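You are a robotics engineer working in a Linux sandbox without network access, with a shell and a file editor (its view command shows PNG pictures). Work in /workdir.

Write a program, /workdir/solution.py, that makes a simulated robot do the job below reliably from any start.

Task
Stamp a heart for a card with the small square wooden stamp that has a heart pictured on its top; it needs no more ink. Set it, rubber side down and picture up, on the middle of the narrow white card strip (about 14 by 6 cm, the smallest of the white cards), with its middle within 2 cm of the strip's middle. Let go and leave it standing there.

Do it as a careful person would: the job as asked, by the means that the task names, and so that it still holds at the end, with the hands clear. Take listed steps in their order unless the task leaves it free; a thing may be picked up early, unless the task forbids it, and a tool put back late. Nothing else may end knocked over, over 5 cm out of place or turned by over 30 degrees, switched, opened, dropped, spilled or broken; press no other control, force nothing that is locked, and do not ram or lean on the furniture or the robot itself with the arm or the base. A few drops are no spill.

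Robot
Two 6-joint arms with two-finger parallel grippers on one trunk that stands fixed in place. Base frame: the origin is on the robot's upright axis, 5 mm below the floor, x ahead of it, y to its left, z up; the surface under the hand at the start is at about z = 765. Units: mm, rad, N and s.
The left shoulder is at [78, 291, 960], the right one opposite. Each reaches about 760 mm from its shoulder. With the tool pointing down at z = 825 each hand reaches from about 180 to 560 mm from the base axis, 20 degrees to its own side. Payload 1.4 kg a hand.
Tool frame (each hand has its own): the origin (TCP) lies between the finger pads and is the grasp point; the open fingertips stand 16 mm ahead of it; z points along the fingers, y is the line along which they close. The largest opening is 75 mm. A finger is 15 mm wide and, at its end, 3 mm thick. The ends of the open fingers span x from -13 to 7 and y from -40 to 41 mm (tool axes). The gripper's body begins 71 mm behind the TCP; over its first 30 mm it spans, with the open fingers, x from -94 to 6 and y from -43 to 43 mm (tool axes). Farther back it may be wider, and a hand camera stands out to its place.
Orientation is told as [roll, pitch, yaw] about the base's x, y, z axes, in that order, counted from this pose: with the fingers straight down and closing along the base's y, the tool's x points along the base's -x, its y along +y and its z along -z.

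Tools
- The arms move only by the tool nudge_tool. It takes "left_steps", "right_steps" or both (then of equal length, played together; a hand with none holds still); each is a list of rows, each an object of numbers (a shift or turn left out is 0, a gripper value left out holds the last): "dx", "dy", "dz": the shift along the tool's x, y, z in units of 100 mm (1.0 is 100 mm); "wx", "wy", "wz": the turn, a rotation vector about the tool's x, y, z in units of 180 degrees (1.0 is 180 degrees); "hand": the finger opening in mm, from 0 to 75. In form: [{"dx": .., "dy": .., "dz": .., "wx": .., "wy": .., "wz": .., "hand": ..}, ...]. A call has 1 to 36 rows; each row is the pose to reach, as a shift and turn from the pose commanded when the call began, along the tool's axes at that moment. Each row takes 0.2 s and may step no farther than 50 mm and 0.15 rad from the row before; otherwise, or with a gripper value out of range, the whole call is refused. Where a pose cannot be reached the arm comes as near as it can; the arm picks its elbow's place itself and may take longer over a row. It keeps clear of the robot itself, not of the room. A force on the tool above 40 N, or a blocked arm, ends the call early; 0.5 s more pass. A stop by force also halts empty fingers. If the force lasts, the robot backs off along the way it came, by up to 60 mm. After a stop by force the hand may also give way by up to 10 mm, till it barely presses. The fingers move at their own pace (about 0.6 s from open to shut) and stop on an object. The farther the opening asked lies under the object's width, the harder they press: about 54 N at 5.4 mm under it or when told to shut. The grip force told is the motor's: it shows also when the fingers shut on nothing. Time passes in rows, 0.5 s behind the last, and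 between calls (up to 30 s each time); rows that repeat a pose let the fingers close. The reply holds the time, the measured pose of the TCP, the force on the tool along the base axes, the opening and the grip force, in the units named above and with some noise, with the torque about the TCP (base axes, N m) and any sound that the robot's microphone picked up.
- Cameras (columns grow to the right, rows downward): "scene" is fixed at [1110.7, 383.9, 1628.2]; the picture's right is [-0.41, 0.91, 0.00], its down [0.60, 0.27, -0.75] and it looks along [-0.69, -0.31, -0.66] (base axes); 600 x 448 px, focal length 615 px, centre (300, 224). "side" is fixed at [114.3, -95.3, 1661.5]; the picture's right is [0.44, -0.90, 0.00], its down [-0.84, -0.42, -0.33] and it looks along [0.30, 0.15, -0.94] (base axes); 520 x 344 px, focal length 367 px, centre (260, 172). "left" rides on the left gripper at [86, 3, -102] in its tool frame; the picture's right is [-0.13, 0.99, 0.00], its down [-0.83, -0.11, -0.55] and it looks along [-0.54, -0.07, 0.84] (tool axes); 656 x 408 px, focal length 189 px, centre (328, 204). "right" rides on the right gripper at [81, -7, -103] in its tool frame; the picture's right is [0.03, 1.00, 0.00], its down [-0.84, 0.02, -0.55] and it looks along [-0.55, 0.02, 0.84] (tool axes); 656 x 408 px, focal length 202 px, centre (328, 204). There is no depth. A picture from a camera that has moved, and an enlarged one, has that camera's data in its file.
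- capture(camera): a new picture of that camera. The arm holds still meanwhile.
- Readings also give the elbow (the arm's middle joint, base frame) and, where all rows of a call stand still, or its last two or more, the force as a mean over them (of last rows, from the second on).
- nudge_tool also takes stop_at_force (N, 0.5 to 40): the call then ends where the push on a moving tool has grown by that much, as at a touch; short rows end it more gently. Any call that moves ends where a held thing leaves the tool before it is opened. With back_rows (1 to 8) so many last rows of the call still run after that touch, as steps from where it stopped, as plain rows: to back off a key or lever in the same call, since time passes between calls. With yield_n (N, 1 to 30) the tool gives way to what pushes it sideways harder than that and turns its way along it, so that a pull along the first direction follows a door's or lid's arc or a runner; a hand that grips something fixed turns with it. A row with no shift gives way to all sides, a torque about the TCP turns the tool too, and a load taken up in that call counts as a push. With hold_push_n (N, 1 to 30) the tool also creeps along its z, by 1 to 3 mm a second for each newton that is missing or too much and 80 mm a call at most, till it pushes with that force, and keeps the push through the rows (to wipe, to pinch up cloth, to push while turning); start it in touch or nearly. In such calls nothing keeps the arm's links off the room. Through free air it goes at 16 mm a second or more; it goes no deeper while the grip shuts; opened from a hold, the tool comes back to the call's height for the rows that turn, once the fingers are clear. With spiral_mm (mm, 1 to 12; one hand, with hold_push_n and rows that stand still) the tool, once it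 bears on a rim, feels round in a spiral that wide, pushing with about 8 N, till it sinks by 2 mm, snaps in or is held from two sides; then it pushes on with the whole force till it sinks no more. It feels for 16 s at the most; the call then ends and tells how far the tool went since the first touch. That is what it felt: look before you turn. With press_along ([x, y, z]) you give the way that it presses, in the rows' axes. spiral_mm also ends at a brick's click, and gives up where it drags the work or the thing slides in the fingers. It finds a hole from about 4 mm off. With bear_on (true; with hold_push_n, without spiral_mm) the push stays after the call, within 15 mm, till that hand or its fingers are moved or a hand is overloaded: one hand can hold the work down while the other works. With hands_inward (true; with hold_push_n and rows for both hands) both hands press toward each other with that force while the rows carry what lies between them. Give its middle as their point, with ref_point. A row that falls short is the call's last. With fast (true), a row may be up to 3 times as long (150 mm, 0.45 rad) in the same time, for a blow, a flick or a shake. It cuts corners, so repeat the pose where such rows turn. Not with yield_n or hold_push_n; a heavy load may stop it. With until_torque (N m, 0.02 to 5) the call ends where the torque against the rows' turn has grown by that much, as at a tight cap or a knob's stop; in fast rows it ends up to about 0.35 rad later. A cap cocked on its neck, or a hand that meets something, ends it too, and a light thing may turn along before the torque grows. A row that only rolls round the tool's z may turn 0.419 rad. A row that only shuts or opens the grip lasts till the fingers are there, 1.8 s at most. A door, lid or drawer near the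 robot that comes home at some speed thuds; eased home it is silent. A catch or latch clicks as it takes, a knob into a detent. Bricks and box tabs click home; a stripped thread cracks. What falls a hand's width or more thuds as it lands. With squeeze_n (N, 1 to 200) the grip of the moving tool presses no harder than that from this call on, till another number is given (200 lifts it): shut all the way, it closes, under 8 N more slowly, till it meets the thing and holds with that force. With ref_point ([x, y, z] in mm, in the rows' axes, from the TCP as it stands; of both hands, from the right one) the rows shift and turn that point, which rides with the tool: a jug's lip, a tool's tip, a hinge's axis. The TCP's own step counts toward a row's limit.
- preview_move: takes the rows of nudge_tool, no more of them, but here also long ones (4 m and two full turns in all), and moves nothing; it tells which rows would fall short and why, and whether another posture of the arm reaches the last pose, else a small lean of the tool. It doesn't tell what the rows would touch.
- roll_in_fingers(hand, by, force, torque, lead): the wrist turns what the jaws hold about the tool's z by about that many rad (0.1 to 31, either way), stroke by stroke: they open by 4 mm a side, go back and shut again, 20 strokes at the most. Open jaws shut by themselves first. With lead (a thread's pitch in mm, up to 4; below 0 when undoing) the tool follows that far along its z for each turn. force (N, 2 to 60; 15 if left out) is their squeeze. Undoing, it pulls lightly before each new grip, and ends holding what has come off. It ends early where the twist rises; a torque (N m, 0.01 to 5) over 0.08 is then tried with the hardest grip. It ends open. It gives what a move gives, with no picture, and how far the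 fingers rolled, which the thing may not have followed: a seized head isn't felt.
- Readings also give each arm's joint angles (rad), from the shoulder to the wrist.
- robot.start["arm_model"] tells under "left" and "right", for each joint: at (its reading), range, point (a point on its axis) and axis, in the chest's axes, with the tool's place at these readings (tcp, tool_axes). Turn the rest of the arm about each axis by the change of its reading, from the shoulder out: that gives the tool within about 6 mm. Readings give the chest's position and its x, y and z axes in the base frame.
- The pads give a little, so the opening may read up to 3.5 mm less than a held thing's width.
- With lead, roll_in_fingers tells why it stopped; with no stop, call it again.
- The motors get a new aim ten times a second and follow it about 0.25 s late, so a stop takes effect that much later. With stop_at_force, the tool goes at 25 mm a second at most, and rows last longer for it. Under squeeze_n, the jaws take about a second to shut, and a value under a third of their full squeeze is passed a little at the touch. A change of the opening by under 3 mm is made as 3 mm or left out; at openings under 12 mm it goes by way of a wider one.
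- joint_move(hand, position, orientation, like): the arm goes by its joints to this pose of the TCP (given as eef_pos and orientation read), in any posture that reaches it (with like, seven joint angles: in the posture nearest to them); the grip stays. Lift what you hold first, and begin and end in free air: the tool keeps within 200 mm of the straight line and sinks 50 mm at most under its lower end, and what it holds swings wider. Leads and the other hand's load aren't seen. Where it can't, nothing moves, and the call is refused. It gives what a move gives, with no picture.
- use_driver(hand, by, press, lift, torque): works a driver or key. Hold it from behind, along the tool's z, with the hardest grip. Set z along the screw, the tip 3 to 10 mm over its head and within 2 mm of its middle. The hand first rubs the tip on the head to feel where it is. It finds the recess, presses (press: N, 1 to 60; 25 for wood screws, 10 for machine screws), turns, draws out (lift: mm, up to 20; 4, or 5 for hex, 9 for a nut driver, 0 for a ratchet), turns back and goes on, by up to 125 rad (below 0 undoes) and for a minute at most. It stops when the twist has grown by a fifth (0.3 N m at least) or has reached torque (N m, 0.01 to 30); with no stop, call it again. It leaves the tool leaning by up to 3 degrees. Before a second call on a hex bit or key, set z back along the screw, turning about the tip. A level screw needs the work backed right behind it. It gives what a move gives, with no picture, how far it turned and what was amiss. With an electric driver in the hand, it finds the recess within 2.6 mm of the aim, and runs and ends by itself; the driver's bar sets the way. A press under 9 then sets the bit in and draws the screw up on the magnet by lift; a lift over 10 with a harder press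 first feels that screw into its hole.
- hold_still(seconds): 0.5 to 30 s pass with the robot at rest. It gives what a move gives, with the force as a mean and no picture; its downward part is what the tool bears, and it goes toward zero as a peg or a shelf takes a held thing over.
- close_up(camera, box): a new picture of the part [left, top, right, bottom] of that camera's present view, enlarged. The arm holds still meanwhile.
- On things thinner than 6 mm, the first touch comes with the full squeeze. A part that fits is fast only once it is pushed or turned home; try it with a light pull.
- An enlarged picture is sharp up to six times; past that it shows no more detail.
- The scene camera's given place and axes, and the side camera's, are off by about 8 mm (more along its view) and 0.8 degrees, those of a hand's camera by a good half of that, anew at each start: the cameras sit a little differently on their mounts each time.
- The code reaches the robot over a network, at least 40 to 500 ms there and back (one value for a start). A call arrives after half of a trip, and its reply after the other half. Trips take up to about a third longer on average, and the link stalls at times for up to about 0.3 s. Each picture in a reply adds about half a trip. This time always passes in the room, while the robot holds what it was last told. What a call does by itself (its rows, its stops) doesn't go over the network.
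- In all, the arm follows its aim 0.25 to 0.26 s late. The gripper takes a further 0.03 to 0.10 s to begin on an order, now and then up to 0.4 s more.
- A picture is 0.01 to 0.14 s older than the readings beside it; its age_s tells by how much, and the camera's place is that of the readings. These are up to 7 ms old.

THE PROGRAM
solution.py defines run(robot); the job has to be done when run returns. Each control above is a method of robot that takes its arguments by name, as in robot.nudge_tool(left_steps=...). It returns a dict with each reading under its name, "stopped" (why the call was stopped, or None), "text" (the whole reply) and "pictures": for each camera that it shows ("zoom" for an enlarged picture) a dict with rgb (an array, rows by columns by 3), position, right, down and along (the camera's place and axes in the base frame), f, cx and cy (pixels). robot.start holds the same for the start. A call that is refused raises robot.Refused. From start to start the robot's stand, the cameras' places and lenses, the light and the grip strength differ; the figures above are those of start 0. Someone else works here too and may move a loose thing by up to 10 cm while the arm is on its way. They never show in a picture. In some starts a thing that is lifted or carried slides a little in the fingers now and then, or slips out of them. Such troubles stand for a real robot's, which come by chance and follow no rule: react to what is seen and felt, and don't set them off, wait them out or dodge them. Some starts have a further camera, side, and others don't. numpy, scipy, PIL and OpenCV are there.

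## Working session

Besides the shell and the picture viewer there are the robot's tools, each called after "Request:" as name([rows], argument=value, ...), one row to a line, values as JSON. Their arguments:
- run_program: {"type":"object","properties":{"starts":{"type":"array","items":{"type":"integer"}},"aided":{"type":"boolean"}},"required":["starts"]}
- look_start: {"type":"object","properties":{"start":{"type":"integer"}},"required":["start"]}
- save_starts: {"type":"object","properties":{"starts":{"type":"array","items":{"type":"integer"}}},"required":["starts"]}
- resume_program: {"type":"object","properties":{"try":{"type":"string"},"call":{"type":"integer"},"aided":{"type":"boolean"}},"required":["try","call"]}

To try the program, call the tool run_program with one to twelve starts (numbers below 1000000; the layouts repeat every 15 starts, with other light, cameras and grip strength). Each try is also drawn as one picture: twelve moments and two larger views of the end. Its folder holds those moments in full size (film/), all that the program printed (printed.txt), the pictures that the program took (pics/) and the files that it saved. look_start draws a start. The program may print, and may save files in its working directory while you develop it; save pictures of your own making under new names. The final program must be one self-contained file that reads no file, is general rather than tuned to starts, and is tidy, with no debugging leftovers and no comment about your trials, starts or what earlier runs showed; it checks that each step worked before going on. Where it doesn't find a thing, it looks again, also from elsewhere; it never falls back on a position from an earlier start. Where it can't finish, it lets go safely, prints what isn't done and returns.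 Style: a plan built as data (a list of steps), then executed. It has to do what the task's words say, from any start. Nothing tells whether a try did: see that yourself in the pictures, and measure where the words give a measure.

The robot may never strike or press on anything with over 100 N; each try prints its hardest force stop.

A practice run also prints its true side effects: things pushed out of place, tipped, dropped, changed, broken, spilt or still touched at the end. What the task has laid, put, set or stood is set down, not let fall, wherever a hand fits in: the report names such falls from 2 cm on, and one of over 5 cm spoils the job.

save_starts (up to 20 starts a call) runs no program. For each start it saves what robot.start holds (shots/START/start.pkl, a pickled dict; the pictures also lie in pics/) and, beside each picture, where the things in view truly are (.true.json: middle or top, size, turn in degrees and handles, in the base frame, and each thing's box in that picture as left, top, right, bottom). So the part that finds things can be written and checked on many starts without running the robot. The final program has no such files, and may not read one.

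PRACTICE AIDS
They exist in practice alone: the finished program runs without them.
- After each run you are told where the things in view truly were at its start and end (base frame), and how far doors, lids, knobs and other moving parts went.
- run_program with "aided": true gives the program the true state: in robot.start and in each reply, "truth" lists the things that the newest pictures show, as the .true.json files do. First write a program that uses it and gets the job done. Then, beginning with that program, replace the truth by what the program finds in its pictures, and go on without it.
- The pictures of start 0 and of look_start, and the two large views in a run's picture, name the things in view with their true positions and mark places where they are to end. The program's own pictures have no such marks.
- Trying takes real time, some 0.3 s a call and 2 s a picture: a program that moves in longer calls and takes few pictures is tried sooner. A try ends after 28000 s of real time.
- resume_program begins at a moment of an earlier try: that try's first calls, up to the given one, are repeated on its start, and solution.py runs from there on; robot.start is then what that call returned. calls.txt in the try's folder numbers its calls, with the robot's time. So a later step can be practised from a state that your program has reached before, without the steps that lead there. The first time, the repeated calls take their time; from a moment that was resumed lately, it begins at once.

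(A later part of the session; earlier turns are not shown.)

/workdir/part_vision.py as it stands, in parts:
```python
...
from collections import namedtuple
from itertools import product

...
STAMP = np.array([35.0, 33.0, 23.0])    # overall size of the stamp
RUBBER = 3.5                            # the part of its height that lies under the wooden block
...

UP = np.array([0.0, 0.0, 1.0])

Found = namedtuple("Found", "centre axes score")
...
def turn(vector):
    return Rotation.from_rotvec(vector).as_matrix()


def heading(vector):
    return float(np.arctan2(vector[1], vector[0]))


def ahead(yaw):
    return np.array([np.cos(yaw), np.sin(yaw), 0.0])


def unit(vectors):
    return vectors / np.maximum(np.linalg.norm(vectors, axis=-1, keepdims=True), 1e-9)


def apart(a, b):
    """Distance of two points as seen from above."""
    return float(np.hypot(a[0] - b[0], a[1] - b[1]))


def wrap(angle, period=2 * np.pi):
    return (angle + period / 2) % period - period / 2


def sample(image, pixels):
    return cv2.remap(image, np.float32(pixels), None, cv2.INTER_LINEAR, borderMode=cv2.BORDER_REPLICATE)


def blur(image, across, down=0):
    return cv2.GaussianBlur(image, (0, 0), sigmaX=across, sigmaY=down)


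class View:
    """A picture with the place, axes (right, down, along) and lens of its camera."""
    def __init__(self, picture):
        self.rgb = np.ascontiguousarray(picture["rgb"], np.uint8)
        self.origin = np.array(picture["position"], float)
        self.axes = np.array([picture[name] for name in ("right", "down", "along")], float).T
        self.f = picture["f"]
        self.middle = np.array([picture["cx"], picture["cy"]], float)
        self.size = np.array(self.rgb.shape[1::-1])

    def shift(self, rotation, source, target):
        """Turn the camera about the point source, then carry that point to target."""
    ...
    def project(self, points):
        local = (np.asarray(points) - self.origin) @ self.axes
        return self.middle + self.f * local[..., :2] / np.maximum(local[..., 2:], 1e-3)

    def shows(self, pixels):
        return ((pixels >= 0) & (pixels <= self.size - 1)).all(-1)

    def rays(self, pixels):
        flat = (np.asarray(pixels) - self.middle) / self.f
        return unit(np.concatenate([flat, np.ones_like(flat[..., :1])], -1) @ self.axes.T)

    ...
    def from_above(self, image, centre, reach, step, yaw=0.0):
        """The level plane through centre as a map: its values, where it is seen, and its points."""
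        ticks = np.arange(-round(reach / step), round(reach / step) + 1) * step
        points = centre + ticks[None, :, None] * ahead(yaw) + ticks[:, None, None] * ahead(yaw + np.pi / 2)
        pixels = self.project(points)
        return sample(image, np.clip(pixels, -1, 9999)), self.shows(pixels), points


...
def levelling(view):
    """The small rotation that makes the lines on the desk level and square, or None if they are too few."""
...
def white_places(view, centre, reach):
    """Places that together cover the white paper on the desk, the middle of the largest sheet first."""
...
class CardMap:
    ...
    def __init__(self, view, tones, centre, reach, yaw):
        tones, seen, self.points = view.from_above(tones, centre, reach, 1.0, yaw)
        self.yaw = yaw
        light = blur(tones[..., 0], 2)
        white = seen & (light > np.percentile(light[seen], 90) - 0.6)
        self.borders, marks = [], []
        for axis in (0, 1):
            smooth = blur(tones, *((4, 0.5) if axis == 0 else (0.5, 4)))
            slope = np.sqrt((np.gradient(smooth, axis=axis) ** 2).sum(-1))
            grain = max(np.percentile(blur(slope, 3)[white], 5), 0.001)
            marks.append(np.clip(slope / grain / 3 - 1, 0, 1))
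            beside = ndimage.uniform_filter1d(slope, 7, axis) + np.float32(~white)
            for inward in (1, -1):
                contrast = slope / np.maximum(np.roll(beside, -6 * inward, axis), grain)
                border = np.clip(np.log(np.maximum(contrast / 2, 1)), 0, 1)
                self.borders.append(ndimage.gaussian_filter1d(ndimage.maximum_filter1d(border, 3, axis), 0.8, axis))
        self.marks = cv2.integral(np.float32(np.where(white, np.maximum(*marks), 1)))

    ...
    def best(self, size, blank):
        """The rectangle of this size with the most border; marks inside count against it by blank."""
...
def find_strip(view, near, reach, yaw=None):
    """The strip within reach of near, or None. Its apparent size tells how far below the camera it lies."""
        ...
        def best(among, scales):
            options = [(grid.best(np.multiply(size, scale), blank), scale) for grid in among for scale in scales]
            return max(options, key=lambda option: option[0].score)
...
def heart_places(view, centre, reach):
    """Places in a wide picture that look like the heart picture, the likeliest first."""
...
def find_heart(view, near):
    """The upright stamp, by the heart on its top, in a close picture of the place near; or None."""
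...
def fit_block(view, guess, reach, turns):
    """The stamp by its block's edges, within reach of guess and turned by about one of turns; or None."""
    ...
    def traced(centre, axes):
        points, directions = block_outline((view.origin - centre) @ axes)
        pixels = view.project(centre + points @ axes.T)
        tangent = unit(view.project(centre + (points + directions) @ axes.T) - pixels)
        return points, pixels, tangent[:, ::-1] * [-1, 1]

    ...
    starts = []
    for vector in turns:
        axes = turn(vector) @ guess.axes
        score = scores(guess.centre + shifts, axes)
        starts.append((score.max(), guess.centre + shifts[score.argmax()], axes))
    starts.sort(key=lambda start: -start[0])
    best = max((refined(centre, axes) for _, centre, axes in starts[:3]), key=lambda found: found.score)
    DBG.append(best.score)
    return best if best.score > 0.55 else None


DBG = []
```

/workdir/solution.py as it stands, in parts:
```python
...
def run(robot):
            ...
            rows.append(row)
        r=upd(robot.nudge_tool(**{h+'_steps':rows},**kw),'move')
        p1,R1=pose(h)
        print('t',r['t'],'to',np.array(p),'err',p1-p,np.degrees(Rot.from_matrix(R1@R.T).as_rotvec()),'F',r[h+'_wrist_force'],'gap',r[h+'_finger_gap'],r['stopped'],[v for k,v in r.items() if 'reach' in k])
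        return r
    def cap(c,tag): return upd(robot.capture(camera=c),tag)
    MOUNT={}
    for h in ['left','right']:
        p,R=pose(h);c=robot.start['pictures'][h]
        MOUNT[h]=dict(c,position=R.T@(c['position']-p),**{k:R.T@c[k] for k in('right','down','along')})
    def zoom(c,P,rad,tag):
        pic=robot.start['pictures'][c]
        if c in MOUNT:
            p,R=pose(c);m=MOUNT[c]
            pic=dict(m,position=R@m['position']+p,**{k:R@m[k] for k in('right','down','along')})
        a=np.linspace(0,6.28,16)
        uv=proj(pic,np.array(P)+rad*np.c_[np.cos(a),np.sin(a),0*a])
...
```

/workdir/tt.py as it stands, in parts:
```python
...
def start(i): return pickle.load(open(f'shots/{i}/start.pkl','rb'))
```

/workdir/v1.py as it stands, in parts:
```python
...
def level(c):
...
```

```bash
cd /workdir; python3 - <<'E'
s=open('part_vision.py').read()
s=s.replace('''UP = np.array([0.0, 0.0, 1.0])
''','''DESK = 765.0                            # rough height of the desk, to aim the first pictures

# The robot.
UP = np.array([0.0, 0.0, 1.0])
POINTING_DOWN = np.diag([-1.0, 1.0, -1.0])
OPEN = 75.0
FINGERTIP = np.array([1.0, 1.0, 16.0])  # tip of a shut finger, in the tool's frame
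''').replace('strip\n\nDESK','strip\nDESK')
s=s.replace('''        self.size = np.array(self.rgb.shape[1::-1])
''','''        self.size = np.array(self.rgb.shape[1::-1])
        self.hidden = np.zeros(self.rgb.shape[:2], np.uint8)
''')
s=s.replace('''    def rays(self, pixels):''','''    def hide(self, points):
        """Mark the part of the picture that a body with these corners covers."""
        cv2.fillConvexPoly(self.hidden, cv2.convexHull(np.int32(np.clip(self.project(points), -9999, 9999))), 1)

    def rays(self, pixels):''')
s=s.replace('''def sample(image''','''def corners(centre, axes, size):
    return centre + np.array(list(product((-0.5, 0.5), repeat=3))) * size @ axes.T


def circle(centre, radius):
    return np.array([centre + radius * ahead(yaw) for yaw in np.arange(12) * np.pi / 6])


def sample(image''')
s=s.replace('''        self.marks = cv2.integral(np.float32(np.where(white, np.maximum(*marks), 1)))''','''        hidden = seen & (view.from_above(view.hidden, centre, reach, 1.0, yaw)[0] > 0)
        self.marks = cv2.integral(np.float32(np.where(white, np.maximum(*marks), 1) * ~hidden))''')
s=s.replace("return best if best.score > 0.55 else None","return best if best.score > 0.7 and view.shows(traced(best.centre, best.axes)[1]).mean() > 0.9 else None")
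s=s.replace('''

DBG = []
''','''

# ---------------------------------------------------------------- the fingertips

def find_fingertips(view, tips, roots):
    """Pixels of the dark fingers' tips over white paper, given about where tips and roots are; or None."""
    grey = blur(cv2.cvtColor(view.rgb, cv2.COLOR_RGB2GRAY), 1)
    dark = cv2.threshold(grey, 0, 1, cv2.THRESH_BINARY_INV + cv2.THRESH_OTSU)[1]
    labels = ndimage.label(ndimage.binary_opening(dark, iterations=3))[0]
    spots = np.argwhere(labels)[:, ::-1]
    if not len(spots):
        return None
    outward = unit(view.project(tips).mean(0) - view.project(roots).mean(0))
    found = []
    for root in view.project(roots):
        column, row = spots[np.linalg.norm(spots - root, axis=1).argmin()]
        finger = np.argwhere(labels == labels[row, column])[:, ::-1]
        found.append(finger[finger @ outward > (finger @ outward).max() - 3].mean(0))
    return np.array(found)


DBG = []
''')
open('part_vision.py','w').write(s)
E
cat > part_control.py <<'E'
# ---------------------------------------------------------------- the arms

class Setback(Exception):
    """A step did not work."""


def tool_axes(yaw, tilt):
    """Fingers leaning from straight down toward the heading yaw, and closing level."""
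    return Rotation.from_euler("yz", [-tilt, yaw]).as_matrix() @ POINTING_DOWN


def enlarge(robot, camera, view, points):
    """A close picture of the part of view that holds these points."""
    pixels = view.project(points)
    low = np.clip(pixels.min(0), 0, view.size - 30)
    high = np.clip(pixels.max(0), low + 30, view.size)
    return View(robot.close_up(camera=camera, box=[int(edge) for edge in (*low, *high)])["pictures"]["zoom"])


class Arm:
    """One arm with its camera. Places that it sees are right in relation to its own fingers."""

    def __init__(self, robot, side, readings):
        self.robot, self.side, self.readings = robot, side, readings
        self.shoulder = np.array(robot.start["arm_model"][side]["point"][0])
        self.commanded = self.read_axes
        self.mount = View(robot.start["pictures"][side]).shift(self.read_axes.T, self.position, np.zeros(3))
        self.lean = np.zeros(3)

    @property
    def position(self):
        return np.array(self.readings[f"{self.side}_eef_pos"], float)

    @property
    def gap(self):
        return self.readings[f"{self.side}_finger_gap"]

    @property
    def read_axes(self):
        return Rotation.from_euler("xyz", self.readings[f"{self.side}_orientation"]).as_matrix() @ POINTING_DOWN

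    @property
    def axes(self):
        """The tool's true axes: the error of the reading swings round with the arm."""
        return turn(turn(UP * self.bearing(self.position)) @ self.lean) @ self.read_axes

    def bearing(self, point):
        return heading(point - self.shoulder)

    def to_tool(self, thing):
        return thing._replace(centre=(thing.centre - self.position) @ self.axes, axes=self.axes.T @ thing.axes)

    def from_tool(self, thing):
        return thing._replace(centre=self.position + self.axes @ thing.centre, axes=self.axes @ thing.axes)

    def fingertips(self, back=0.0):
        """Both tips, or the points that far back along the fingers."""
        x, y, z = FINGERTIP
        return self.position + np.array([[x, sign * (y + self.gap / 2), z - back] for sign in (1, -1)]) @ self.axes.T

    def row(self, position, axes, share=1.0):
        shift = (position - self.position) @ self.commanded * share / 100
        swing = Rotation.from_matrix(self.axes.T @ axes).as_rotvec() * share / np.pi
        return dict(zip(("dx", "dy", "dz", "wx", "wy", "wz"), map(float, (*shift, *swing))))

    def can_reach(self, positions, axes):
        reply = self.robot.preview_move(**{f"{self.side}_steps": [self.row(at, axes) for at in positions]})
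        return "short by" not in reply["text"]

    def move(self, position, axes=None, pace=35.0, hand=None, **options):
        """Go straight to a pose, by pace mm a row. Tells whether the way was within reach."""
        axes = self.axes if axes is None else axes
        swing = self.axes.T @ axes
        count = int(max(np.linalg.norm(position - self.position) / pace, Rotation.from_matrix(swing).magnitude() / 0.11)) + 1
        rows = [self.row(position, axes, (k + 1) / count) for k in range(count)]
        if hand is not None:
            rows = [dict(row, hand=hand) for row in rows]
        reply = self.robot.nudge_tool(**{f"{self.side}_steps": rows}, **options)
        self.readings.update(reply)
        whole = not reply["stopped"] and "out of reach" not in reply["text"]
        self.commanded = self.commanded @ swing if whole else self.read_axes
        if reply["stopped"]:
            raise Setback(f"the move was stopped: {reply['stopped']}")
        return whole

    def rise_to(self, height, pace=20.0):
        """Go straight up. The soft joints take up the first of it, so see that it has got there."""
        for _ in range(4):
            if self.position[2] > height - 4:
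                return
            self.move(self.position + UP * (height - self.position[2]), pace=pace)

    def park(self):
        self.move(np.array([270.0, 1.2 * self.shoulder[1], DESK + 230]), tool_axes(0, 0))

    def posed(self, view):
        view.origin, view.axes = self.mount.origin, self.mount.axes
        return view.shift(self.axes, np.zeros(3), self.position)

    def look(self, points=None, level=False):
        """A picture, enlarged to these points if there are any; with level, it also corrects the tool's axes."""
        if points is None:
            view = View(self.robot.capture(camera=self.side)["pictures"][self.side])
        else:
            view = enlarge(self.robot, self.side, self.posed(copy(self.mount)), points)
        correction = levelling(view) if level else None
        if correction is not None:
            self.lean = turn(-UP * self.bearing(self.position)) @ Rotation.from_matrix(correction).as_rotvec()
        return self.posed(view)

    def go_over(self, place, height, back=-30.0):
        """Hold the tool height above place and at least back short of it, with the camera on it."""
        distance, yaw = apart(place, self.shoulder), self.bearing(place)
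        back = max(back, min(distance - 430, 90), distance - 620)
        tilt = max(0.0, min(back / 200, 0.45), (distance - back - 425) / 250)
        self.move(place - back * ahead(yaw) + UP * height, tool_axes(yaw, tilt))

    def sight_fingertips(self, white):
        """Correct the camera's place on the hand by how the fingertips show against a white place."""
        axes = tool_axes(self.bearing(white), np.clip((apart(white, self.shoulder) - 500) / 450, 0.1, 0.5))
        sight = axes @ (FINGERTIP * [1, 0, 1] - self.mount.origin)
        self.move(white + sight * 85 / sight[2] - axes[:, 2] * FINGERTIP[2], axes)
        tips, roots = self.fingertips(), self.fingertips(back=20)
        view = self.look(np.r_[corners(tips[0], axes, 24), corners(tips[1], axes, 24)])
        pixels = find_fingertips(view, tips, roots)
        if pixels is None:
            return False
        across = [np.eye(3) - np.outer(ray, ray) for ray in view.rays(pixels)]
        error = np.linalg.solve(sum(across), sum(part @ (tip - view.origin) for part, tip in zip(across, tips)))
        miss = np.linalg.norm(across[0] @ (tips[0] - view.origin - error))
        DBG.append(("tips", error @ self.axes, error @ view.axes, miss))
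        if np.linalg.norm(error) > 20 or miss > 1.5:
            return False
        self.mount.origin = self.mount.origin + error @ self.axes
        return True


# ---------------------------------------------------------------- the job

TILTS = np.radians([36.0, 47.0])    # lean of the fingers: more reaches farther, but brings the camera lower
TIP_HEIGHT = 7.5                    # of the gripping fingertips over the stamp's foot
TIP_AHEAD = 5.0                     # and how far they reach past its middle
SQUEEZE = 50.0
HOVER = 28.0                        # of the carried stamp over the strip
GOOD_ENOUGH = 16.0                  # between the stamp's middle and the strip's


class Job:
    """The steps of the job, and what has been seen so far."""

    def __init__(self, robot):
        readings = dict(robot.start)
        self.robot = robot
        self.arms = [Arm(robot, side, readings) for side in ("left", "right")]
        self.arm = None         # the arm that does the work
        self.sighted = set()    # arms whose fingertips have been sighted
        self.strip = None
        self.stamp = None       # where it was last seen standing
        self.held = None        # how it sits in the fingers, in the tool's frame

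    # -------- helpers

    def choose_arm(self, place):
        """Work with the arm nearer to place and put the other aside. Tells whether that is a change."""
        arm, other = sorted(self.arms, key=lambda arm: apart(place, arm.shoulder) - 25 * (arm is self.arm))
        if arm is self.arm:
            return False
        other.park()
        self.arm = arm
        return True

    def grips(self):
        return STAMP[:2].min() - 6 < self.arm.gap < STAMP[:2].max() + 4

    def needed_tilt(self):
        return np.radians(30 + (apart(self.strip.centre, self.arm.shoulder) - 590) / 4)

    def see_strip(self, near, reach, yaw=None, stamp=None):
        view = self.arm.look(circle(near, reach - 15), level=True)
        if self.held:
            stamp = self.arm.from_tool(self.held)
        if stamp:
            view.hide(corners(stamp.centre, stamp.axes, STAMP + 10))
        return find_strip(view, near, reach, yaw)

    def see_block(self, guess, reach, turns):
        view = self.arm.look(corners(guess.centre, guess.axes, STAMP + 2 * reach))
        return fit_block(view, guess, reach, turns)

    def see_held(self):
        """See how the stamp sits in the fingers now, and give its place in the room."""
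        if not self.grips():
            raise Setback("the stamp has left the fingers")
        pivots = [self.arm.axes[:, 1] * angle for angle in (0, -0.15, 0.15, -0.3, 0.3, -0.45, 0.45)]
        stamp = self.see_block(self.arm.from_tool(self.held), 14, pivots)
        if not stamp:
            raise Setback("the stamp does not show squarely between the fingers")
        self.held = self.arm.to_tool(stamp)
        return stamp

    def grasp_point(self, axes):
        tips = self.stamp.centre + UP * (TIP_HEIGHT - STAMP[2] / 2) + TIP_AHEAD * ahead(heading(axes[:, 2]))
        return tips - axes @ (FINGERTIP * [1, 0, 1])

    def standing_point(self, place, axes):
        """Where the tool is, with these axes, when the held stamp just touches place."""
        centre, lie = axes @ self.held.centre, axes @ self.held.axes
        block = corners(centre + lie[:, 2] * RUBBER / 2, lie, STAMP - UP * RUBBER)
        rubber = corners(centre, lie, STAMP * [0.5, 0.5, 1])
        return place - np.r_[centre[:2], np.r_[block, rubber][:, 2].min()]

    def upright_axes(self, yaw):
        """Tool axes with this heading that hold the stamp as level as reach and camera allow."""
        up = self.held.axes[:, 2]
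        tilt = np.clip(np.arctan2(-up[0], -up[2]), max(self.needed_tilt() - 0.05, 0.3), TILTS[1])
        return tool_axes(yaw, tilt)

    def touch_down(self, height):
        """Sink in small steps till the tool follows no more, which is due at height. Harder pressing shifts the cards."""
        arm, stuck = self.arm, 0.0
        for _ in range(16):
            before = arm.position
            step = np.clip(before[2] - height + 1, 2, 4)
            arm.move(before - UP * step, pace=2)
            sunk = before[2] - arm.position[2]
            stuck = stuck + step - sunk if sunk < step / 2 else 0.0
            if stuck > (1.5 if arm.position[2] < height + 1.5 else 7):
                return
        raise Setback("the stamp met no surface")

    def clear_hand(self):
        """Leave the hand open and up in free air; a stamp still in it is first put back where it stood."""
        arm = self.arm
        if arm is None:
            return
        if self.held and self.grips():
            target = self.standing_point(self.stamp.centre - UP * STAMP[2] / 2, self.grasp_axes)
            if apart(target, arm.position) > 10:
                arm.rise_to(target[2] + 15)
                arm.move(target + UP * 20, self.grasp_axes, pace=20)
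            self.touch_down(target[2])
        elif self.held:
            self.stamp = self.arm.from_tool(self.held)
        self.held = None
        if arm.gap < OPEN - 3:
            arm.move(arm.position, hand=OPEN)
        arm.rise_to(DESK + 110)

    # -------- steps

    def locate_strip(self):
        """Look closely at each white place on the desk, from one vantage after another."""
        middle = np.array([560.0, 0.0, DESK])
        views = [arm.look(level=True) for arm in self.arms]
        places = [place for view in views for place in white_places(view, middle, 400)[:1]]
        first = self.strip.centre if self.strip else np.mean(places or [middle], axis=0)
        for vantage in (first, middle + [0, 200, 0], middle - [0, 200, 0]):
            self.choose_arm(vantage)
            self.arm.go_over(vantage, 170, back=90)
            for place in [vantage] + white_places(self.arm.look(level=True), vantage, 300):
                if apart(place, vantage) > 60:
                    self.arm.go_over(place, 170, back=90)
                rough = self.see_strip(place, 190)
                if not rough:
                    continue
                self.choose_arm(rough.centre)
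                self.arm.go_over(rough.centre, 130, back=90)
                strip = self.see_strip(rough.centre, 130, heading(rough.axes[:, 0]))
                if strip:
                    self.strip = strip
                    return
        raise Setback("the narrow white strip is nowhere to be seen")

    def sight_fingertips(self):
        for shift in ([0, 0, 0], [-50, -40, 0], [-50, 40, 0]):
            if self.arm in self.sighted or self.arm.sight_fingertips(self.strip.centre + shift):
                self.sighted.add(self.arm)
                return
        raise Setback("the fingertips do not show against the paper")

    def locate_stamp(self):
        """Pick out what may be the heart in a wide picture, and make sure of it from close above."""
        arm, top = self.arm, self.strip.centre[2] + STAMP[2] + 5
        vantages = [(380, 0), (380, 180), (380, -180), (550, 100), (550, -100)]
        if self.stamp:
            vantages.insert(0, self.stamp.centre[:2])
        for vantage in vantages:
            vantage = np.r_[vantage, top]
            arm.go_over(vantage, 150, back=20)
            for place in heart_places(arm.look(level=True), vantage, 220):
                rough = find_heart(arm.look(circle(place, 60)), place)
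                if not rough:
                    continue
                place = rough.centre + UP * STAMP[2] / 2
                arm.go_over(np.r_[place[:2], top], 100, back=0)
                view = arm.look(circle(place, 60))
                stamp = find_heart(view, place)
                if stamp and fit_block(view, stamp, 3, [np.zeros(3)]):
                    self.stamp = stamp
                    return
        raise Setback("no stamp with a heart on top is to be seen")

    def reach_for_stamp(self):
        """Come down around the stamp, leaning as the fingers must lean later to reach the strip."""
        arm, tilt = self.arm, np.clip(self.needed_tilt(), *TILTS)

        def yaw(quarter):
            return heading(self.stamp.axes[:, 0]) + quarter * np.pi / 2

        for quarter in sorted(range(4), key=lambda quarter: abs(wrap(yaw(quarter) - arm.bearing(self.stamp.centre)))):
            axes = tool_axes(yaw(quarter), tilt)
            point = self.grasp_point(axes)
            if arm.can_reach([point + UP * 80, point - [12, 0, 12]], axes):
                break
        else:
            raise Setback("the stamp is out of reach")
        arm.move(point + UP * 80, axes)
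        for height in (45, 12, 1, 0, 0, 0, 0):
            self.grasp_axes = axes = tool_axes(yaw(quarter), tilt)
            arm.move(self.grasp_point(axes) + UP * height, axes, pace=12)
            stamp = self.see_block(self.stamp, 18 if height > 20 else 10, [UP * angle for angle in (0, -0.08, 0.08)])
            if not stamp:
                raise Setback("the stamp is no longer where it was")
            self.stamp = stamp._replace(axes=turn(UP * heading(stamp.axes[:, 0])))
            error = (self.grasp_point(axes) - arm.position) @ turn(UP * yaw(quarter))
            if (np.abs(error) < (4, 3, 2)).all():
                return
        if (np.abs(error) > (7, 6, 4)).any():
            raise Setback("the fingers did not get around the stamp")

    def grip_and_lift(self):
        arm = self.arm
        arm.move(arm.position, hand=0, squeeze_n=SQUEEZE)
        if not self.grips():
            raise Setback(f"the fingers shut to {arm.gap} mm, which is not the stamp's width")
        self.held = arm.to_tool(self.stamp)
        lift = max(12, self.strip.centre[2] + HOVER - (self.stamp.centre[2] - STAMP[2] / 2))
        arm.rise_to(arm.position[2] + lift, pace=8)
        self.see_held()

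    def carry_to_strip(self):
        """Carry the stamp low, squared with the strip if the arm allows, and steer it over the middle."""
        arm = self.arm
        for _ in range(6):
            bearing = arm.bearing(self.strip.centre)
            squared = bearing + wrap(heading(self.strip.axes[:, 0]) - bearing, np.pi / 2)
            for yaw in (squared, bearing):
                axes = self.upright_axes(yaw)
                target = self.standing_point(self.strip.centre, axes) + UP * HOVER
                if arm.can_reach([target + 12 * ahead(bearing)], axes):
                    break
            within_reach = arm.move(target, axes, pace=20)
            self.see_held()
            strip = (self.see_strip(self.strip.centre, 120, heading(self.strip.axes[:, 0]))
                     or self.see_strip(self.strip.centre, 190))
            if not strip:
                raise Setback("the strip is no longer where it was")
            self.strip = strip
            if apart(arm.from_tool(self.held).centre, strip.centre) < 12:
                return
            if not within_reach:
                break
        raise Setback("the strip is out of reach with this grip")

    def set_down(self):
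        arm = self.arm
        axes = self.upright_axes(heading(arm.axes[:, 2]))
        arm.move(self.standing_point(self.strip.centre, axes) + UP * 9, axes, pace=6)
        DBG.append(("low", self.see_strip(self.strip.centre, 120, heading(self.strip.axes[:, 0]))))
        self.stamp_placed = self.see_held()
        self.touch_down(self.standing_point(self.strip.centre, arm.axes)[2])
        if not self.grips():
            raise Setback("the stamp has left the fingers")

    def let_go(self):
        self.stamp, self.held = self.arm.from_tool(self.held), None
        self.clear_hand()
        if self.arm.gap < OPEN - 5:
            raise Setback("the fingers did not open")

    def inspect(self):
        """From clear above, measure that the stamp stands level on the strip's middle."""
        for height, back in ((130, 90), (100, 40), (170, 120)):
            self.arm.go_over(self.strip.centre, height, back)
            stamp = self.see_block(self.stamp, 16, [UP * angle for angle in (0, -0.1, 0.1)])
            strip = stamp and self.see_strip(self.strip.centre, 130, heading(self.strip.axes[:, 0]), stamp)
            if strip:
                self.stamp, self.strip = stamp, strip
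                off = apart(stamp.centre, strip.centre)
                if off > GOOD_ENOUGH or stamp.axes[2, 2] < np.cos(0.2):
                    raise Setback(f"the stamp leans or stands off the middle (by {off:.0f} mm)")
                print(f"The stamp stands {off:.1f} mm from the middle of the strip.")
                return
        raise Setback("stamp and strip are not to be seen together")


Step = namedtuple("Step", "name action otherwise")

PLAN = [
    Step("find the strip", Job.locate_strip, otherwise="find the strip"),
    Step("sight the fingertips", Job.sight_fingertips, otherwise="find the strip"),
    Step("find the stamp", Job.locate_stamp, otherwise="find the strip"),
    Step("reach for the stamp", Job.reach_for_stamp, otherwise="find the stamp"),
    Step("grip and lift it", Job.grip_and_lift, otherwise="find the stamp"),
    Step("carry it over the strip", Job.carry_to_strip, otherwise="find the strip"),
    Step("set it down", Job.set_down, otherwise="find the strip"),
    Step("let go and draw back", Job.let_go, otherwise="find the strip"),
    Step("see that it stands on the middle", Job.inspect, otherwise="find the strip"),
]
MOST_SETBACKS = 6


def run(robot):
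    job, names = Job(robot), [step.name for step in PLAN]
    index = setbacks = 0
    while index < len(PLAN):
        step = PLAN[index]
        try:
            step.action(job)
            index += 1
        except (Setback, robot.Refused) as trouble:
            print(f"Could not {step.name}: {trouble}")
            try:
                job.clear_hand()
            except (Setback, robot.Refused) as trouble:
                print(f"Could not clear the hand: {trouble}")
            setbacks += 1
            if setbacks > MOST_SETBACKS:
                print("Not done: " + "; ".join(names[index:]) + ".")
                return
            index = names.index(step.otherwise)
E
cat > part_debug.py <<'E'


import pickle as _pickle, builtins as _b
np.set_printoptions(precision=1, suppress=True, linewidth=200)
_out = []
def _p(*a): _b.print(*a, file=_out[0], flush=True)
def print(*a): _b.print(*a); _p('##', *a)
def _f(x):
    if isinstance(x, Found): return f"{x.centre} {np.degrees(Rotation.from_matrix(x.axes).as_euler('zxy'))} {x.score:.2f}"
    if isinstance(x, (tuple, list)): return '(' + ', '.join(_f(y) for y in x) + ')'
    if isinstance(x, (float, np.floating)): return f"{x:.2f}"
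    return str(x)
class _D(list):
    def append(self, x): _p('      dbg', _f(x))
DBG = _D()
_calls = []
def _wrap(name):
    fn = globals()[name]
    def g(*a):
        import copy as c
        keep = [dict(vars(c.deepcopy(x))) if isinstance(x, View) else tuple(x) if isinstance(x, Found) else x for x in a]
        r = fn(*a); _calls.append((name, keep))
        _p('   ', len(_calls) - 1, name, _f(np.degrees(Rotation.from_matrix(r).as_rotvec()) if name == 'levelling' and r is not None else r)); return r
    globals()[name] = g
for _n in ['levelling', 'white_places', 'find_strip', 'heart_places', 'find_heart', 'fit_block', 'find_fingertips']: _wrap(_n)
class _R:
    def __init__(s, r): s.r = r; s.start = r.start; s.Refused = r.Refused; s.n = 0
    def __getattr__(s, k):
        def g(**kw):
            r = getattr(s.r, k)(**kw); s.n += 1
            if k == 'nudge_tool':
                h = 'left' if 'left_steps' in kw else 'right'; row = kw[h + '_steps'][-1]
                tr = r.get('truth') or []; tr = tr['things'] if isinstance(tr, dict) else tr
                T = {x['name']: x for x in tr}; a = T.get('wooden heart stamp', {}); b = T.get('white card strip', {})
                _p(' c%d' % s.n, r['t'], h[0], 'd%.1f' % (100 * np.linalg.norm([row.get(q, 0) for q in ('dx', 'dy', 'dz')])), r[h + '_eef_pos'], 'F', r[h + '_wrist_force'], r[h + '_finger_gap'], r['stopped'] or '', [v for q, v in r.items() if 'reach' in q or 'sound' in q] or '', *(('|', a.get('centre'), a.get('tilt'), a.get('foot_top_z', [0])[0], b.get('centre')) if T else ()))
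            if k == 'preview_move': _p('  preview', r['text'][:200].replace('\n', ' / '))
            return r
        return g
_run = run
def _announce(st):
    def g(job): _p('STEP', st.name); return st.action(job)
    return st._replace(action=g)
PLAN = [_announce(s) for s in PLAN]
def run(robot):
    _out[:] = [open('out.txt', 'w')]; _calls.clear()
    try: _run(_R(robot))
    finally: _pickle.dump(_calls, open('calls.pkl', 'wb'))
E
sed -i 's/^from itertools import product/from copy import copy\nfrom itertools import product/' part_vision.py
cat > build.sh <<'E'
#!/bin/bash
# dev: with logging; final: without
cd /workdir
if [ "$1" = final ]; then cat part_vision.py part_control.py | grep -v DBG > solution.py
else cat part_vision.py part_control.py part_debug.py $2 > solution.py; fi
python3 -c "import solution"
E
chmod +x build.sh; ./build.sh dev
```

```text
(no output)
```

Request:
run_program(starts=[0,9,6], aided=true)

```text
start 0: the program ran to its end; ended at 255 s after 326 calls; force stops 0; side effects: none; picture: runs/004_start0/film.png
truly, at the start (base frame, mm): wooden heart stamp middle [316.0, -21.0, 794.0], turned -96.0 degrees; white card strip middle [599.0, 63.0, 770.0], its own corners [[580.0, 136.0, 770.0], [561.0, -2.0, 770.0], [618.0, -10.0, 770.0], [637.0, 128.0, 771.0]], 100% lying open; black ink pad middle [316.0, -21.0, 774.0], turned -96.0 degrees; long acrylic block middle [441.0, -330.0, 776.0], turned -101.0 degrees; poppy field cling stamp middle [440.0, -330.0, 767.0], turned 79.0 degrees; grid paper middle [583.0, 67.0, 768.0], its own corners [[469.0, 298.0, 768.0], [420.0, -131.0, 768.0], [697.0, -163.0, 768.0], [747.0, 266.0, 768.0]], 100% lying open; folded white card base middle [604.0, 89.0, 769.0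], its own corners [[562.0, 165.0, 770.0], [545.0, 26.0, 770.0], [545.0, 26.0, 768.0], [561.0, 165.0, 768.0]], 52% lying open; black cutting mat middle [645.0, 56.0, 766.0], turned -97.0 degrees; black ink pad lid middle [635.0, -304.0, 771.0], turned -98.0 degrees; poppy stamp case lid middle [669.0, 261.0, 782.0], turned to -0.0 degrees (shut 0.0, open 184.0); poppy stamp case middle [668.0, 264.0, 775.0], turned -86.0 degrees; stamp scrub pad middle [432.0, -523.0, 772.0], turned -54.0 degrees
truly, at the end (base frame, mm): wooden heart stamp middle [316.0, -21.0, 794.0], turned -96.0 degrees; white card strip middle [599.0, 63.0, 770.0], its own corners [[580.0, 136.0, 770.0], [561.0, -2.0, 770.0], [618.0, -10.0, 770.0], [637.0, 128.0, 771.0]], 100% lying open; grid paper middle [583.0, 67.0, 768.0], its own corners [[469.0, 298.0, 768.0], [420.0, -131.0, 768.0], [697.0, -163.0, 768.0], [747.0, 266.0, 768.0]], 100% lying open; black ink pad middle [316.0, -21.0, 774.0], turned -96.0 degrees; folded white card base middle [604.0, 89.0, 769.0], its own corners [[562.0, 165.0, 770.0], [545.0, 26.0, 770.0], [545.0, 26.0, 768.0], [561.0, 165.0, 768.0]], 52% lying open; black cutting mat middle [645.0, 56.0, 766.0], turned -97.0 degrees; long acrylic block middle [441.0, -330.0, 776.0], turned -101.0 degrees; poppy field cling stamp middle [440.0, -330.0, 767.0], turned 79.0 degrees; stamp cleaner spray trigger middle [366.0, -630.0, 945.0], turned to -0.0 degrees (shut 0.0, open 20.0); stamp scrub pad middle [432.0, -523.0, 772.0], turned -54.0 degrees; stamp cleaner spray middle [390.0, -648.0, 877.0], turned -36.0 degrees; black ink pad lid middle [635.0, -304.0, 771.0], turned -98.0 degrees; dragonfly cling stamp middle [610.0, 215.0, 772.0], turned -86.0 degrees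; poppy stamp case lid middle [669.0, 261.0, 782.0], turned to -0.0 degrees (shut 0.0, open 184.0); poppy stamp case middle [668.0, 264.0, 775.0], turned -86.0 degrees; sponge middle [624.0, -465.0, 781.0]
truly, parts that move: poppy stamp case lid turns from 0 (shut) to 184 (open) degrees: -0 at the start, -0 to -0 on the way, -0 at the end; stamp cleaner spray trigger turns from 0 (shut) to 20 (open) degrees: -0 at the start, -0 to -0 on the way, -0 at the end
Could not find the stamp: no stamp with a heart on top is to be seen
Could not find the stamp: no stamp with a heart on top is to be seen
Could not find the stamp: no stamp with a heart on top is to be seen
Could not find the stamp: no stamp with a heart on top is to be seen
Could not find the stamp: no stamp with a heart on top is to be seen
Could not find the stamp: no stamp with a heart on top is to be seen
Could not find the stamp: no stamp with a heart on top is to be seen
Not done: find the stamp; reach for the stamp; grip and lift it; carry it over the strip; set it down; let go and draw back; see that it stands on the middle.

start 9: the program ran to its end; ended at 59 s after 56 calls; force stops 0; side effects: none; picture: runs/004_start9/film.png
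truly, at the start (base frame, mm): wooden heart stamp middle [334.0, -82.0, 780.0], turned -96.0 degrees; white card strip middle [617.0, 4.0, 755.0], its own corners [[598.0, 77.0, 756.0], [580.0, -62.0, 755.0], [636.0, -69.0, 756.0], [654.0, 70.0, 756.0]], 100% lying open; black ink pad middle [334.0, -82.0, 759.0], turned -96.0 degrees; grid paper middle [601.0, 8.0, 753.0], its own corners [[485.0, 238.0, 753.0], [439.0, -192.0, 753.0], [717.0, -222.0, 753.0], [763.0, 208.0, 753.0]], 100% lying open; folded white card base middle [622.0, 30.0, 754.0], its own corners [[579.0, 105.0, 755.0], [563.0, -33.0, 755.0], [563.0, -33.0, 754.0], [578.0, 105.0, 754.0]], 52% lying open; long acrylic block middle [463.0, -394.0, 762.0], turned -146.0 degrees; poppy field cling stamp middle [463.0, -394.0, 752.0], turned 34.0 degrees; black cutting mat middle [663.0, -3.0, 752.0], turned -96.0 degrees; poppy stamp case lid middle [685.0, 202.0, 767.0], turned to -0.0 degrees (shut 0.0, open 184.0); poppy stamp case middle [685.0, 206.0, 760.0], turned -85.0 degrees
truly, at the end (base frame, mm): wooden heart stamp middle [616.0, 7.0, 767.0], turned -62.0 degrees; white card strip middle [620.0, 0.0, 755.0], its own corners [[598.0, 72.0, 756.0], [585.0, -67.0, 756.0], [642.0, -72.0, 756.0], [655.0, 67.0, 756.0]], 100% lying open; grid paper middle [603.0, 6.0, 753.0], its own corners [[485.0, 234.0, 753.0], [444.0, -196.0, 753.0], [722.0, -222.0, 753.0], [763.0, 207.0, 753.0]], 100% lying open; folded white card base middle [624.0, 28.0, 754.0], its own corners [[579.0, 102.0, 755.0], [566.0, -37.0, 755.0], [566.0, -37.0, 754.0], [579.0, 102.0, 754.0]], 54% lying open; black cutting mat middle [663.0, -3.0, 752.0], turned -96.0 degrees; dragonfly cling stamp middle [627.0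, 155.0, 757.0], turned -85.0 degrees; black ink pad middle [334.0, -83.0, 759.0], turned -96.0 degrees; poppy stamp case lid middle [685.0, 201.0, 767.0], turned to -0.0 degrees (shut 0.0, open 184.0); poppy stamp case middle [684.0, 204.0, 760.0], turned -85.0 degrees; black ink pad lid middle [664.0, -374.0, 757.0], turned -65.0 degrees; long acrylic block middle [463.0, -394.0, 762.0], turned -146.0 degrees; poppy field cling stamp middle [463.0, -394.0, 752.0], turned 34.0 degrees; wooden fern stamp middle [948.0, -77.0, 762.0], turned -85.0 degrees; square acrylic block middle [929.0, -185.0, 758.0], turned -83.0 degrees; wooden star stamp middle [958.0, -7.0, 762.0], turned -148.0 degrees; red ink pad lid middle [791.0, -377.0, 765.0], turned -93.0 degrees
truly, parts that move: poppy stamp case lid turns from 0 (shut) to 184 (open) degrees: -0 at the start, -0 to -0 on the way, -0 at the end; plate of the stamping platform turns from 0 (shut) to 108 (open) degrees: -0.2 at the start, -0.2 to -0.2 on the way, -0.2 at the end
The stamp stands 7.5 mm from the middle of the strip.

start 6: the program ran to its end; ended at 254 s after 310 calls; force stops 0; side effects: none; picture: runs/004_start6/film.png
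truly, at the start (base frame, mm): wooden heart stamp middle [285.0, 14.0, 797.0], turned -86.0 degrees; white card strip middle [550.0, 146.0, 773.0], its own corners [[519.0, 214.0, 773.0], [524.0, 75.0, 773.0], [581.0, 77.0, 773.0], [576.0, 217.0, 774.0]], 100% lying open; black ink pad middle [285.0, 14.0, 777.0], turned -86.0 degrees; grid paper middle [533.0, 147.0, 771.0], its own corners [[381.0, 354.0, 771.0], [407.0, -77.0, 771.0], [686.0, -60.0, 771.0], [660.0, 371.0, 771.0]], 100% lying open; long acrylic block middle [481.0, -264.0, 780.0], turned -72.0 degrees; folded white card base middle [550.0, 172.0, 772.0], its own corners [[495.0, 239.0, 773.0], [503.0, 100.0, 773.0], [503.0, 100.0, 771.0], [495.0, 239.0, 771.0]], 52% lying open; poppy field cling stamp middle [481.0, -265.0, 770.0], turned 108.0 degrees; poppy stamp case lid middle [584.0, 353.0, 785.0], turned to -0.0 degrees (shut 0.0, open 184.0); poppy stamp case middle [583.0, 356.0, 778.0], turned -76.0 degrees; black cutting mat middle [596.0, 146.0, 769.0], turned -87.0 degrees; plywood gift tag middle [578.0, 521.0, 770.0], turned 4.0 degrees; black ink pad lid middle [662.0, -218.0, 774.0], turned -83.0 degrees; stamp scrub pad middle [472.0, -446.0, 775.0], turned -80.0 degrees
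truly, at the end (base frame, mm): wooden heart stamp middle [285.0, 14.0, 797.0], turned -86.0 degrees; white card strip middle [550.0, 146.0, 773.0], its own corners [[519.0, 214.0, 773.0], [524.0, 75.0, 773.0], [581.0, 77.0, 773.0], [576.0, 217.0, 774.0]], 100% lying open; grid paper middle [533.0, 147.0, 771.0], its own corners [[381.0, 354.0, 771.0], [407.0, -77.0, 771.0], [686.0, -60.0, 771.0], [660.0, 371.0, 771.0]], 100% lying open; black ink pad middle [285.0, 14.0, 777.0], turned -86.0 degrees; stamp cleaner spray trigger middle [441.0, -577.0, 948.0], turned to -0.0 degrees (shut 0.0, open 20.0); long acrylic block middle [481.0, -264.0, 780.0], turned -72.0 degrees; poppy field cling stamp middle [481.0, -265.0, 770.0], turned 108.0 degrees; black cutting mat middle [596.0, 146.0, 769.0], turned -87.0 degrees; folded white card base middle [550.0, 172.0, 772.0], its own corners [[495.0, 239.0, 773.0], [503.0, 100.0, 773.0], [503.0, 100.0, 771.0], [495.0, 239.0, 771.0]], 52% lying open; black ink pad lid middle [662.0, -218.0, 774.0], turned -83.0 degrees; stamp scrub pad middle [472.0, -446.0, 775.0], turned -80.0 degrees; stamp cleaner spray middle [468.0, -591.0, 880.0], turned -26.0 degrees; red ink pad lid middle [785.0, -201.0, 782.0], turned -83.0 degrees; red ink pad middle [785.0, -201.0, 777.0], turned -83.0 degrees; dragonfly cling stamp middle [534.0, 298.0, 775.0], turned -76.0 degrees; sponge middle [663.0, -344.0, 784.0]
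truly, parts that move: poppy stamp case lid turns from 0 (shut) to 184 (open) degrees: -0 at the start, -0 to -0 on the way, -0 at the end; plate of the stamping platform turns from 0 (shut) to 108 (open) degrees: -0.2 at the start, -0.2 to -0.2 on the way, -0.2 at the end; stamp cleaner spray trigger turns from 0 (shut) to 20 (open) degrees: -0 at the start, -0 to -0 on the way, -0 at the end
Could not find the stamp: no stamp with a heart on top is to be seen
Could not find the stamp: no stamp with a heart on top is to be seen
Could not find the stamp: no stamp with a heart on top is to be seen
Could not find the stamp: no stamp with a heart on top is to be seen
Could not find the stamp: no stamp with a heart on top is to be seen
Could not find the stamp: no stamp with a heart on top is to be seen
Could not find the stamp: no stamp with a heart on top is to be seen
Not done: find the stamp; reach for the stamp; grip and lift it; carry it over the strip; set it down; let go and draw back; see that it stands on the middle.
```

```bash
cd /workdir; cut -c1-190 runs/004_start9/out.txt; grep -A22 -m1 "STEP find the stamp" runs/004_start0/out.txt | cut -c1-150; grep -m1 tips, runs/004_start[06]/out.txt
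```

```text
STEP find the strip
    0 levelling [-2.1 -1.4  0. ]
    1 levelling [-2.1 -1.   0. ]
    2 white_places ([600.  52. 765.], [ 936. -376.  765.], [ 476. -136.  765.], [712. 160. 765.])
    3 white_places ([ 572. -112.  765.], [524. 120. 765.], [716. 324. 765.], [684. -16. 765.])
 c3 3.2 l d290.3 [267.5, 359.7, 991.1] F [-0.4, 0.3, -1.3] 75.2   | [334.0, -82.0, 780.0] 0 768.0 [617.0, 4.0, 755.0]
 c4 5.3 r d241.9 [502.4, -70.4, 939.2] F [0.2, 1.4, 0.2] 75.2   | [334.0, -82.0, 780.0] 0 768.0 [617.0, 4.0, 755.0]
    4 levelling [-1.8 -1.6  0. ]
    5 white_places ([598.  -6. 765.], [638. 198. 765.], [ 618. -158.  765.], [498. 126. 765.])
    6 levelling [-1.8 -1.7  0. ]
      dbg (0.80, 0.95, 0.95)
    7 find_strip [628.4   7.1 752.3] [82.  0.  0.] 0.95
 c7 12.3 r d81.4 [551.3, -39.7, 881.6] F [-7.0, -4.8, -1.1] 75.2   | [334.0, -82.0, 780.0] 0 768.0 [617.0, 4.0, 755.0]
    8 levelling [-1.9 -1.5  0. ]
      dbg (0.83, 0.96, 1.02)
    9 find_strip [625.1   9.3 755.1] [83.  0.  0.] 0.96
STEP sight the fingertips
 c9 14.6 r d42.3 [527.5, -54.7, 855.9] F [6.2, 4.6, 1.6] 75.2   | [334.0, -82.0, 780.0] 0 768.0 [617.0, 4.0, 755.0]
    10 find_fingertips [[534.9 225.9]
 [101.8 189.5]]
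      dbg (tips, [ 1.6  0.2 -1.8], [ 0.3 -0.1 -2.4], 0.02)
STEP find the stamp
 c11 16.6 r d184.1 [367.5, -16.3, 922.6] F [7.0, 5.1, 2.0] 75.2   | [334.0, -82.0, 780.0] 0 768.0 [617.0, 4.0, 755.0]
    11 levelling [-1.9 -1.8  0. ]
    12 heart_places ([336.5 -79.5 783.1], [567.5 124.5 783.1], [384.5 133.5 783.1], [500.   16.5 783.1])
      dbg 0.97
    13 find_heart [335.5 -79.8 777.4] [-96.1   0.    0. ] 0.97
 c14 18.7 r d81.3 [331.6, -76.9, 885.7] F [0.9, 0.6, -0.6] 75.2   | [334.0, -82.0, 780.0] 0 768.0 [617.0, 4.0, 755.0]
      dbg 0.97
    14 find_heart [337.5 -79.6 775.6] [-96.7   0.    0. ] 0.97
      dbg 0.67
    15 fit_block None
      dbg 0.61
    16 find_heart None
      dbg 0.53
    17 find_heart None
      dbg 0.47
    18 find_heart None
 c19 22.2 r d188.1 [329.7, 102.1, 939.7] F [-1.8, -4.6, -1.7] 75.2   | [334.0, -82.0, 780.0] 0 768.0 [617.0, 4.0, 755.0]
    19 levelling [-1.4 -2.3  0. ]
    20 heart_places ([566.  142.5 783.1], [479.  400.5 783.1], [579.5 394.5 783.1], [557.  396.  783.1])
      dbg 0.56
    21 find_heart None
      dbg 0.72
    22 find_heart None
      dbg 0.60
    23 find_heart None
      dbg 0.69
    24 find_heart None
 c25 26.5 r d290.9 [366.3, -182.7, 927.7] F [3.5, 1.4, 0.9] 75.2   | [334.0, -82.0, 780.0] 0 768.0 [617.0, 4.0, 755.0]
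    25 levelling [-2.4 -3.6  0.1]
    26 heart_places ([345.5 -79.5 783.1], [371.  -79.5 783.1], [323.  -75.  783.1], [ 594.5 -357.   783.1])
      dbg 0.97
    27 find_heart [345.4 -79.8 774.2] [-95.7   0.    0. ] 0.97
 c28 28.8 r d114.1 [339.9, -84.5, 885.9] F [-0.1, -1.1, -0.9] 75.2   | [334.0, -82.0, 780.0] 0 768.0 [617.0, 4.0, 755.0]
      dbg 0.97
    28 find_heart [339.2 -77.7 777. ] [-96.1   0.    0. ] 0.97
      dbg 0.73
    29 fit_block [340.4 -76.9 774.8] [-96.5  -1.   -0.1] 0.73
STEP reach for the stamp
  preview every row is in reach
 c31 32.2 r d22.6 [336.0, -76.4, 863.0] F [4.7, 4.7, -0.7] 75.2   | [334.0, -82.0, 780.0] 0 768.0 [617.0, 4.0, 755.0]
 c32 33.4 r d32.8 [334.8, -76.1, 836.3] F [0.2, 0.3, 2.7] 75.2   | [334.0, -82.0, 780.0] 0 768.0 [617.0, 4.0, 755.0]
      dbg 0.99
    30 fit_block [344.7 -82.  777.6] [-95.2   0.1  -1.2] 0.99
 c34 35.4 r d39.0 [339.1, -78.0, 798.1] F [-0.8, 1.3, 3.7] 75.2   | [334.0, -82.0, 780.0] 0 768.0 [617.0, 4.0, 755.0]
      dbg 0.97
    31 fit_block [343.1 -83.  778.1] [-95.9  -0.   -1.8] 0.97
 c36 36.8 r d11.6 [338.1, -84.1, 787.5] F [-1.2, 1.5, 1.5] 75.2   | [334.0, -82.0, 780.0] 0 768.0 [617.0, 4.0, 755.0]
      dbg 0.98
    32 fit_block [342.4 -83.1 778.2] [-96.   -0.1  -1.7] 0.98
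STEP grip and lift it
 c38 39.5 r d0.0 [337.9, -84.1, 787.1] F [-1.6, 0.6, 1.6] 34.0   | [334.0, -83.0, 780.0] 0 768.0 [617.0, 4.0, 755.0]
 c39 40.7 r d16.4 [333.9, -88.3, 794.4] F [-1.3, -0.8, -3.7] 34.0   | [330.0, -88.0, 787.0] 1 775.0 [617.0, 4.0, 755.0]
 c40 41.7 r d9.1 [334.0, -88.0, 803.3] F [0.2, 0.5, -3.1] 34.0   | [330.0, -87.0, 795.0] 1 783.0 [617.0, 4.0, 755.0]
      dbg 0.99
    33 fit_block [338.2 -87.8 794.2] [-95.7  -1.3  -1. ] 0.99
STEP carry it over the strip
  preview right hand would fall short: row 1 (row 1: the arm is stretched; short by 33.0 mm and 0.0 rad; no clear posture reaches the last pose from here; it does with the tool turned by [0.
  preview right hand would fall short: row 1 (row 1: the arm is stretched; short by 7.0 mm and 0.017 rad; no clear posture reaches the last pose from here; it does with the tool turned by [0
 c44 46.7 r d303.2 [623.7, 11.1, 815.4] F [-13.7, -6.0, -0.1] 34.0   | [619.0, 13.0, 804.0] 2 792.0 [617.0, 4.0, 755.0]
      dbg 0.97
    34 fit_block [626.6  14.  803.7] [-59.6  -3.4   7.6] 0.97
    35 levelling [-1.7 -1.4  0. ]
      dbg (0.78, 0.84, 1.02)
    36 find_strip [625.3   4.9 756.9] [83.  0.  0.] 0.84
STEP set it down
 c47 50.2 r d27.9 [620.6, 2.3, 779.0] F [10.0, 7.9, -2.0] 34.0   | [615.0, 4.0, 767.0] 4 754.0 [619.0, 3.0, 755.0]
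    37 levelling [-1.7 -1.6  0. ]
      dbg (0.44, 0.56, 1.04)
    38 find_strip [629.2   1.8 758.3] [85.  0.  0.] 0.56
      dbg (low, [629.2   1.8 758.3] [85.  0.  0.] 0.56)
      dbg 0.96
    39 fit_block [624.5   6.5 767.6] [-55.6  -1.    4.5] 0.96
 c50 53.6 r d2.0 [620.9, 3.4, 778.8] F [-4.1, -1.3, 1.0] 34.0   | [616.0, 5.0, 767.0] 5 754.0 [620.0, 0.0, 755.0]
STEP let go and draw back
 c51 54.6 r d0.0 [620.4, 1.2, 775.5] F [-5.6, -2.0, -0.4] 74.8   | [616.0, 7.0, 767.0] 0 755.0 [620.0, 0.0, 755.0]
 c52 56.2 r d99.5 [621.1, -0.4, 866.8] F [5.5, 3.8, -3.4] 74.8   | [616.0, 7.0, 767.0] 0 755.0 [620.0, 0.0, 755.0]
 c53 57.0 r d8.2 [622.0, -0.0, 877.2] F [-2.4, -0.6, -2.7] 74.8   | [616.0, 7.0, 767.0] 0 755.0 [620.0, 0.0, 755.0]
STEP see that it stands on the middle
 c54 58.3 r d85.4 [550.2, -39.3, 892.1] F [13.3, 6.6, 1.1] 74.8   | [616.0, 7.0, 767.0] 0 755.0 [620.0, 0.0, 755.0]
      dbg 0.98
    40 fit_block [621.2  10.3 770. ] [-60.5   0.1   1.1] 0.98
    41 levelling [-1.9 -1.5  0. ]
      dbg (0.80, 0.76, 1.01)
    42 find_strip [624.2   3.4 758.5] [85.  0.  0.] 0.76
## The stamp stands 7.5 mm from the middle of the strip.
STEP find the stamp
 c11 15.6 l d192.1 [365.1, 18.1, 932.6] F [-0.1, 0.8, -1.8] 75.1   | [316.0, -21.0, 794.0] 0 783.0 [599.0, 63.0, 770.0]
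    11 levelling [-0.9 -3.4  0. ]
    12 heart_places ([323.  -24.  795.4], [540.5  27.  795.4], [348.5 -36.  795.4], [497.   -4.5 795.4])
      dbg 0.98
    13 find_heart [323.5 -19.7 792.1] [-96.5   0.    0. ] 0.98
 c14 17.3 l d67.5 [322.5, -21.0, 903.2] F [-6.7, 9.3, -1.8] 75.1   | [316.0, -21.0, 794.0] 0 783.0 [599.0, 63.0, 770.0]
      dbg 0.98
    14 find_heart [323.8 -18.2 793. ] [-96.   0.   0.] 0.98
      dbg 0.53
    15 fit_block None
      dbg 0.73
    16 find_heart None
      dbg 0.98
    17 find_heart [323.7 -18.  793.5] [-96.1   0.    0. ] 0.98
 c18 19.4 l d8.5 [322.4, -20.1, 897.9] F [-7.3, 9.5, -1.4] 75.1   | [316.0, -21.0, 794.0] 0 783.0 [599.0, 63.0, 770.0]
      dbg 0.98
    18 find_heart [322.9 -18.3 793.2] [-96.3   0.    0. ] 0.98
      dbg 0.52
    19 fit_block None
      dbg 0.57
    20 find_heart None
 c21 22.3 l d216.0 [363.2, 185.2, 938.8] F [6.3, -2.9, 1.5] 75.1   | [316.0, -21.0, 794.0] 0 783.0 [599.0, 63.0, 770.0]
runs/004_start0/out.txt:      dbg (tips, [-5.4  3.3  3.5], [4.  2.2 5.6], 0.06)
runs/004_start6/out.txt:      dbg (tips, [-6.3  4.7 -1.9], [5.4 6.  1.3], 0.20)
```

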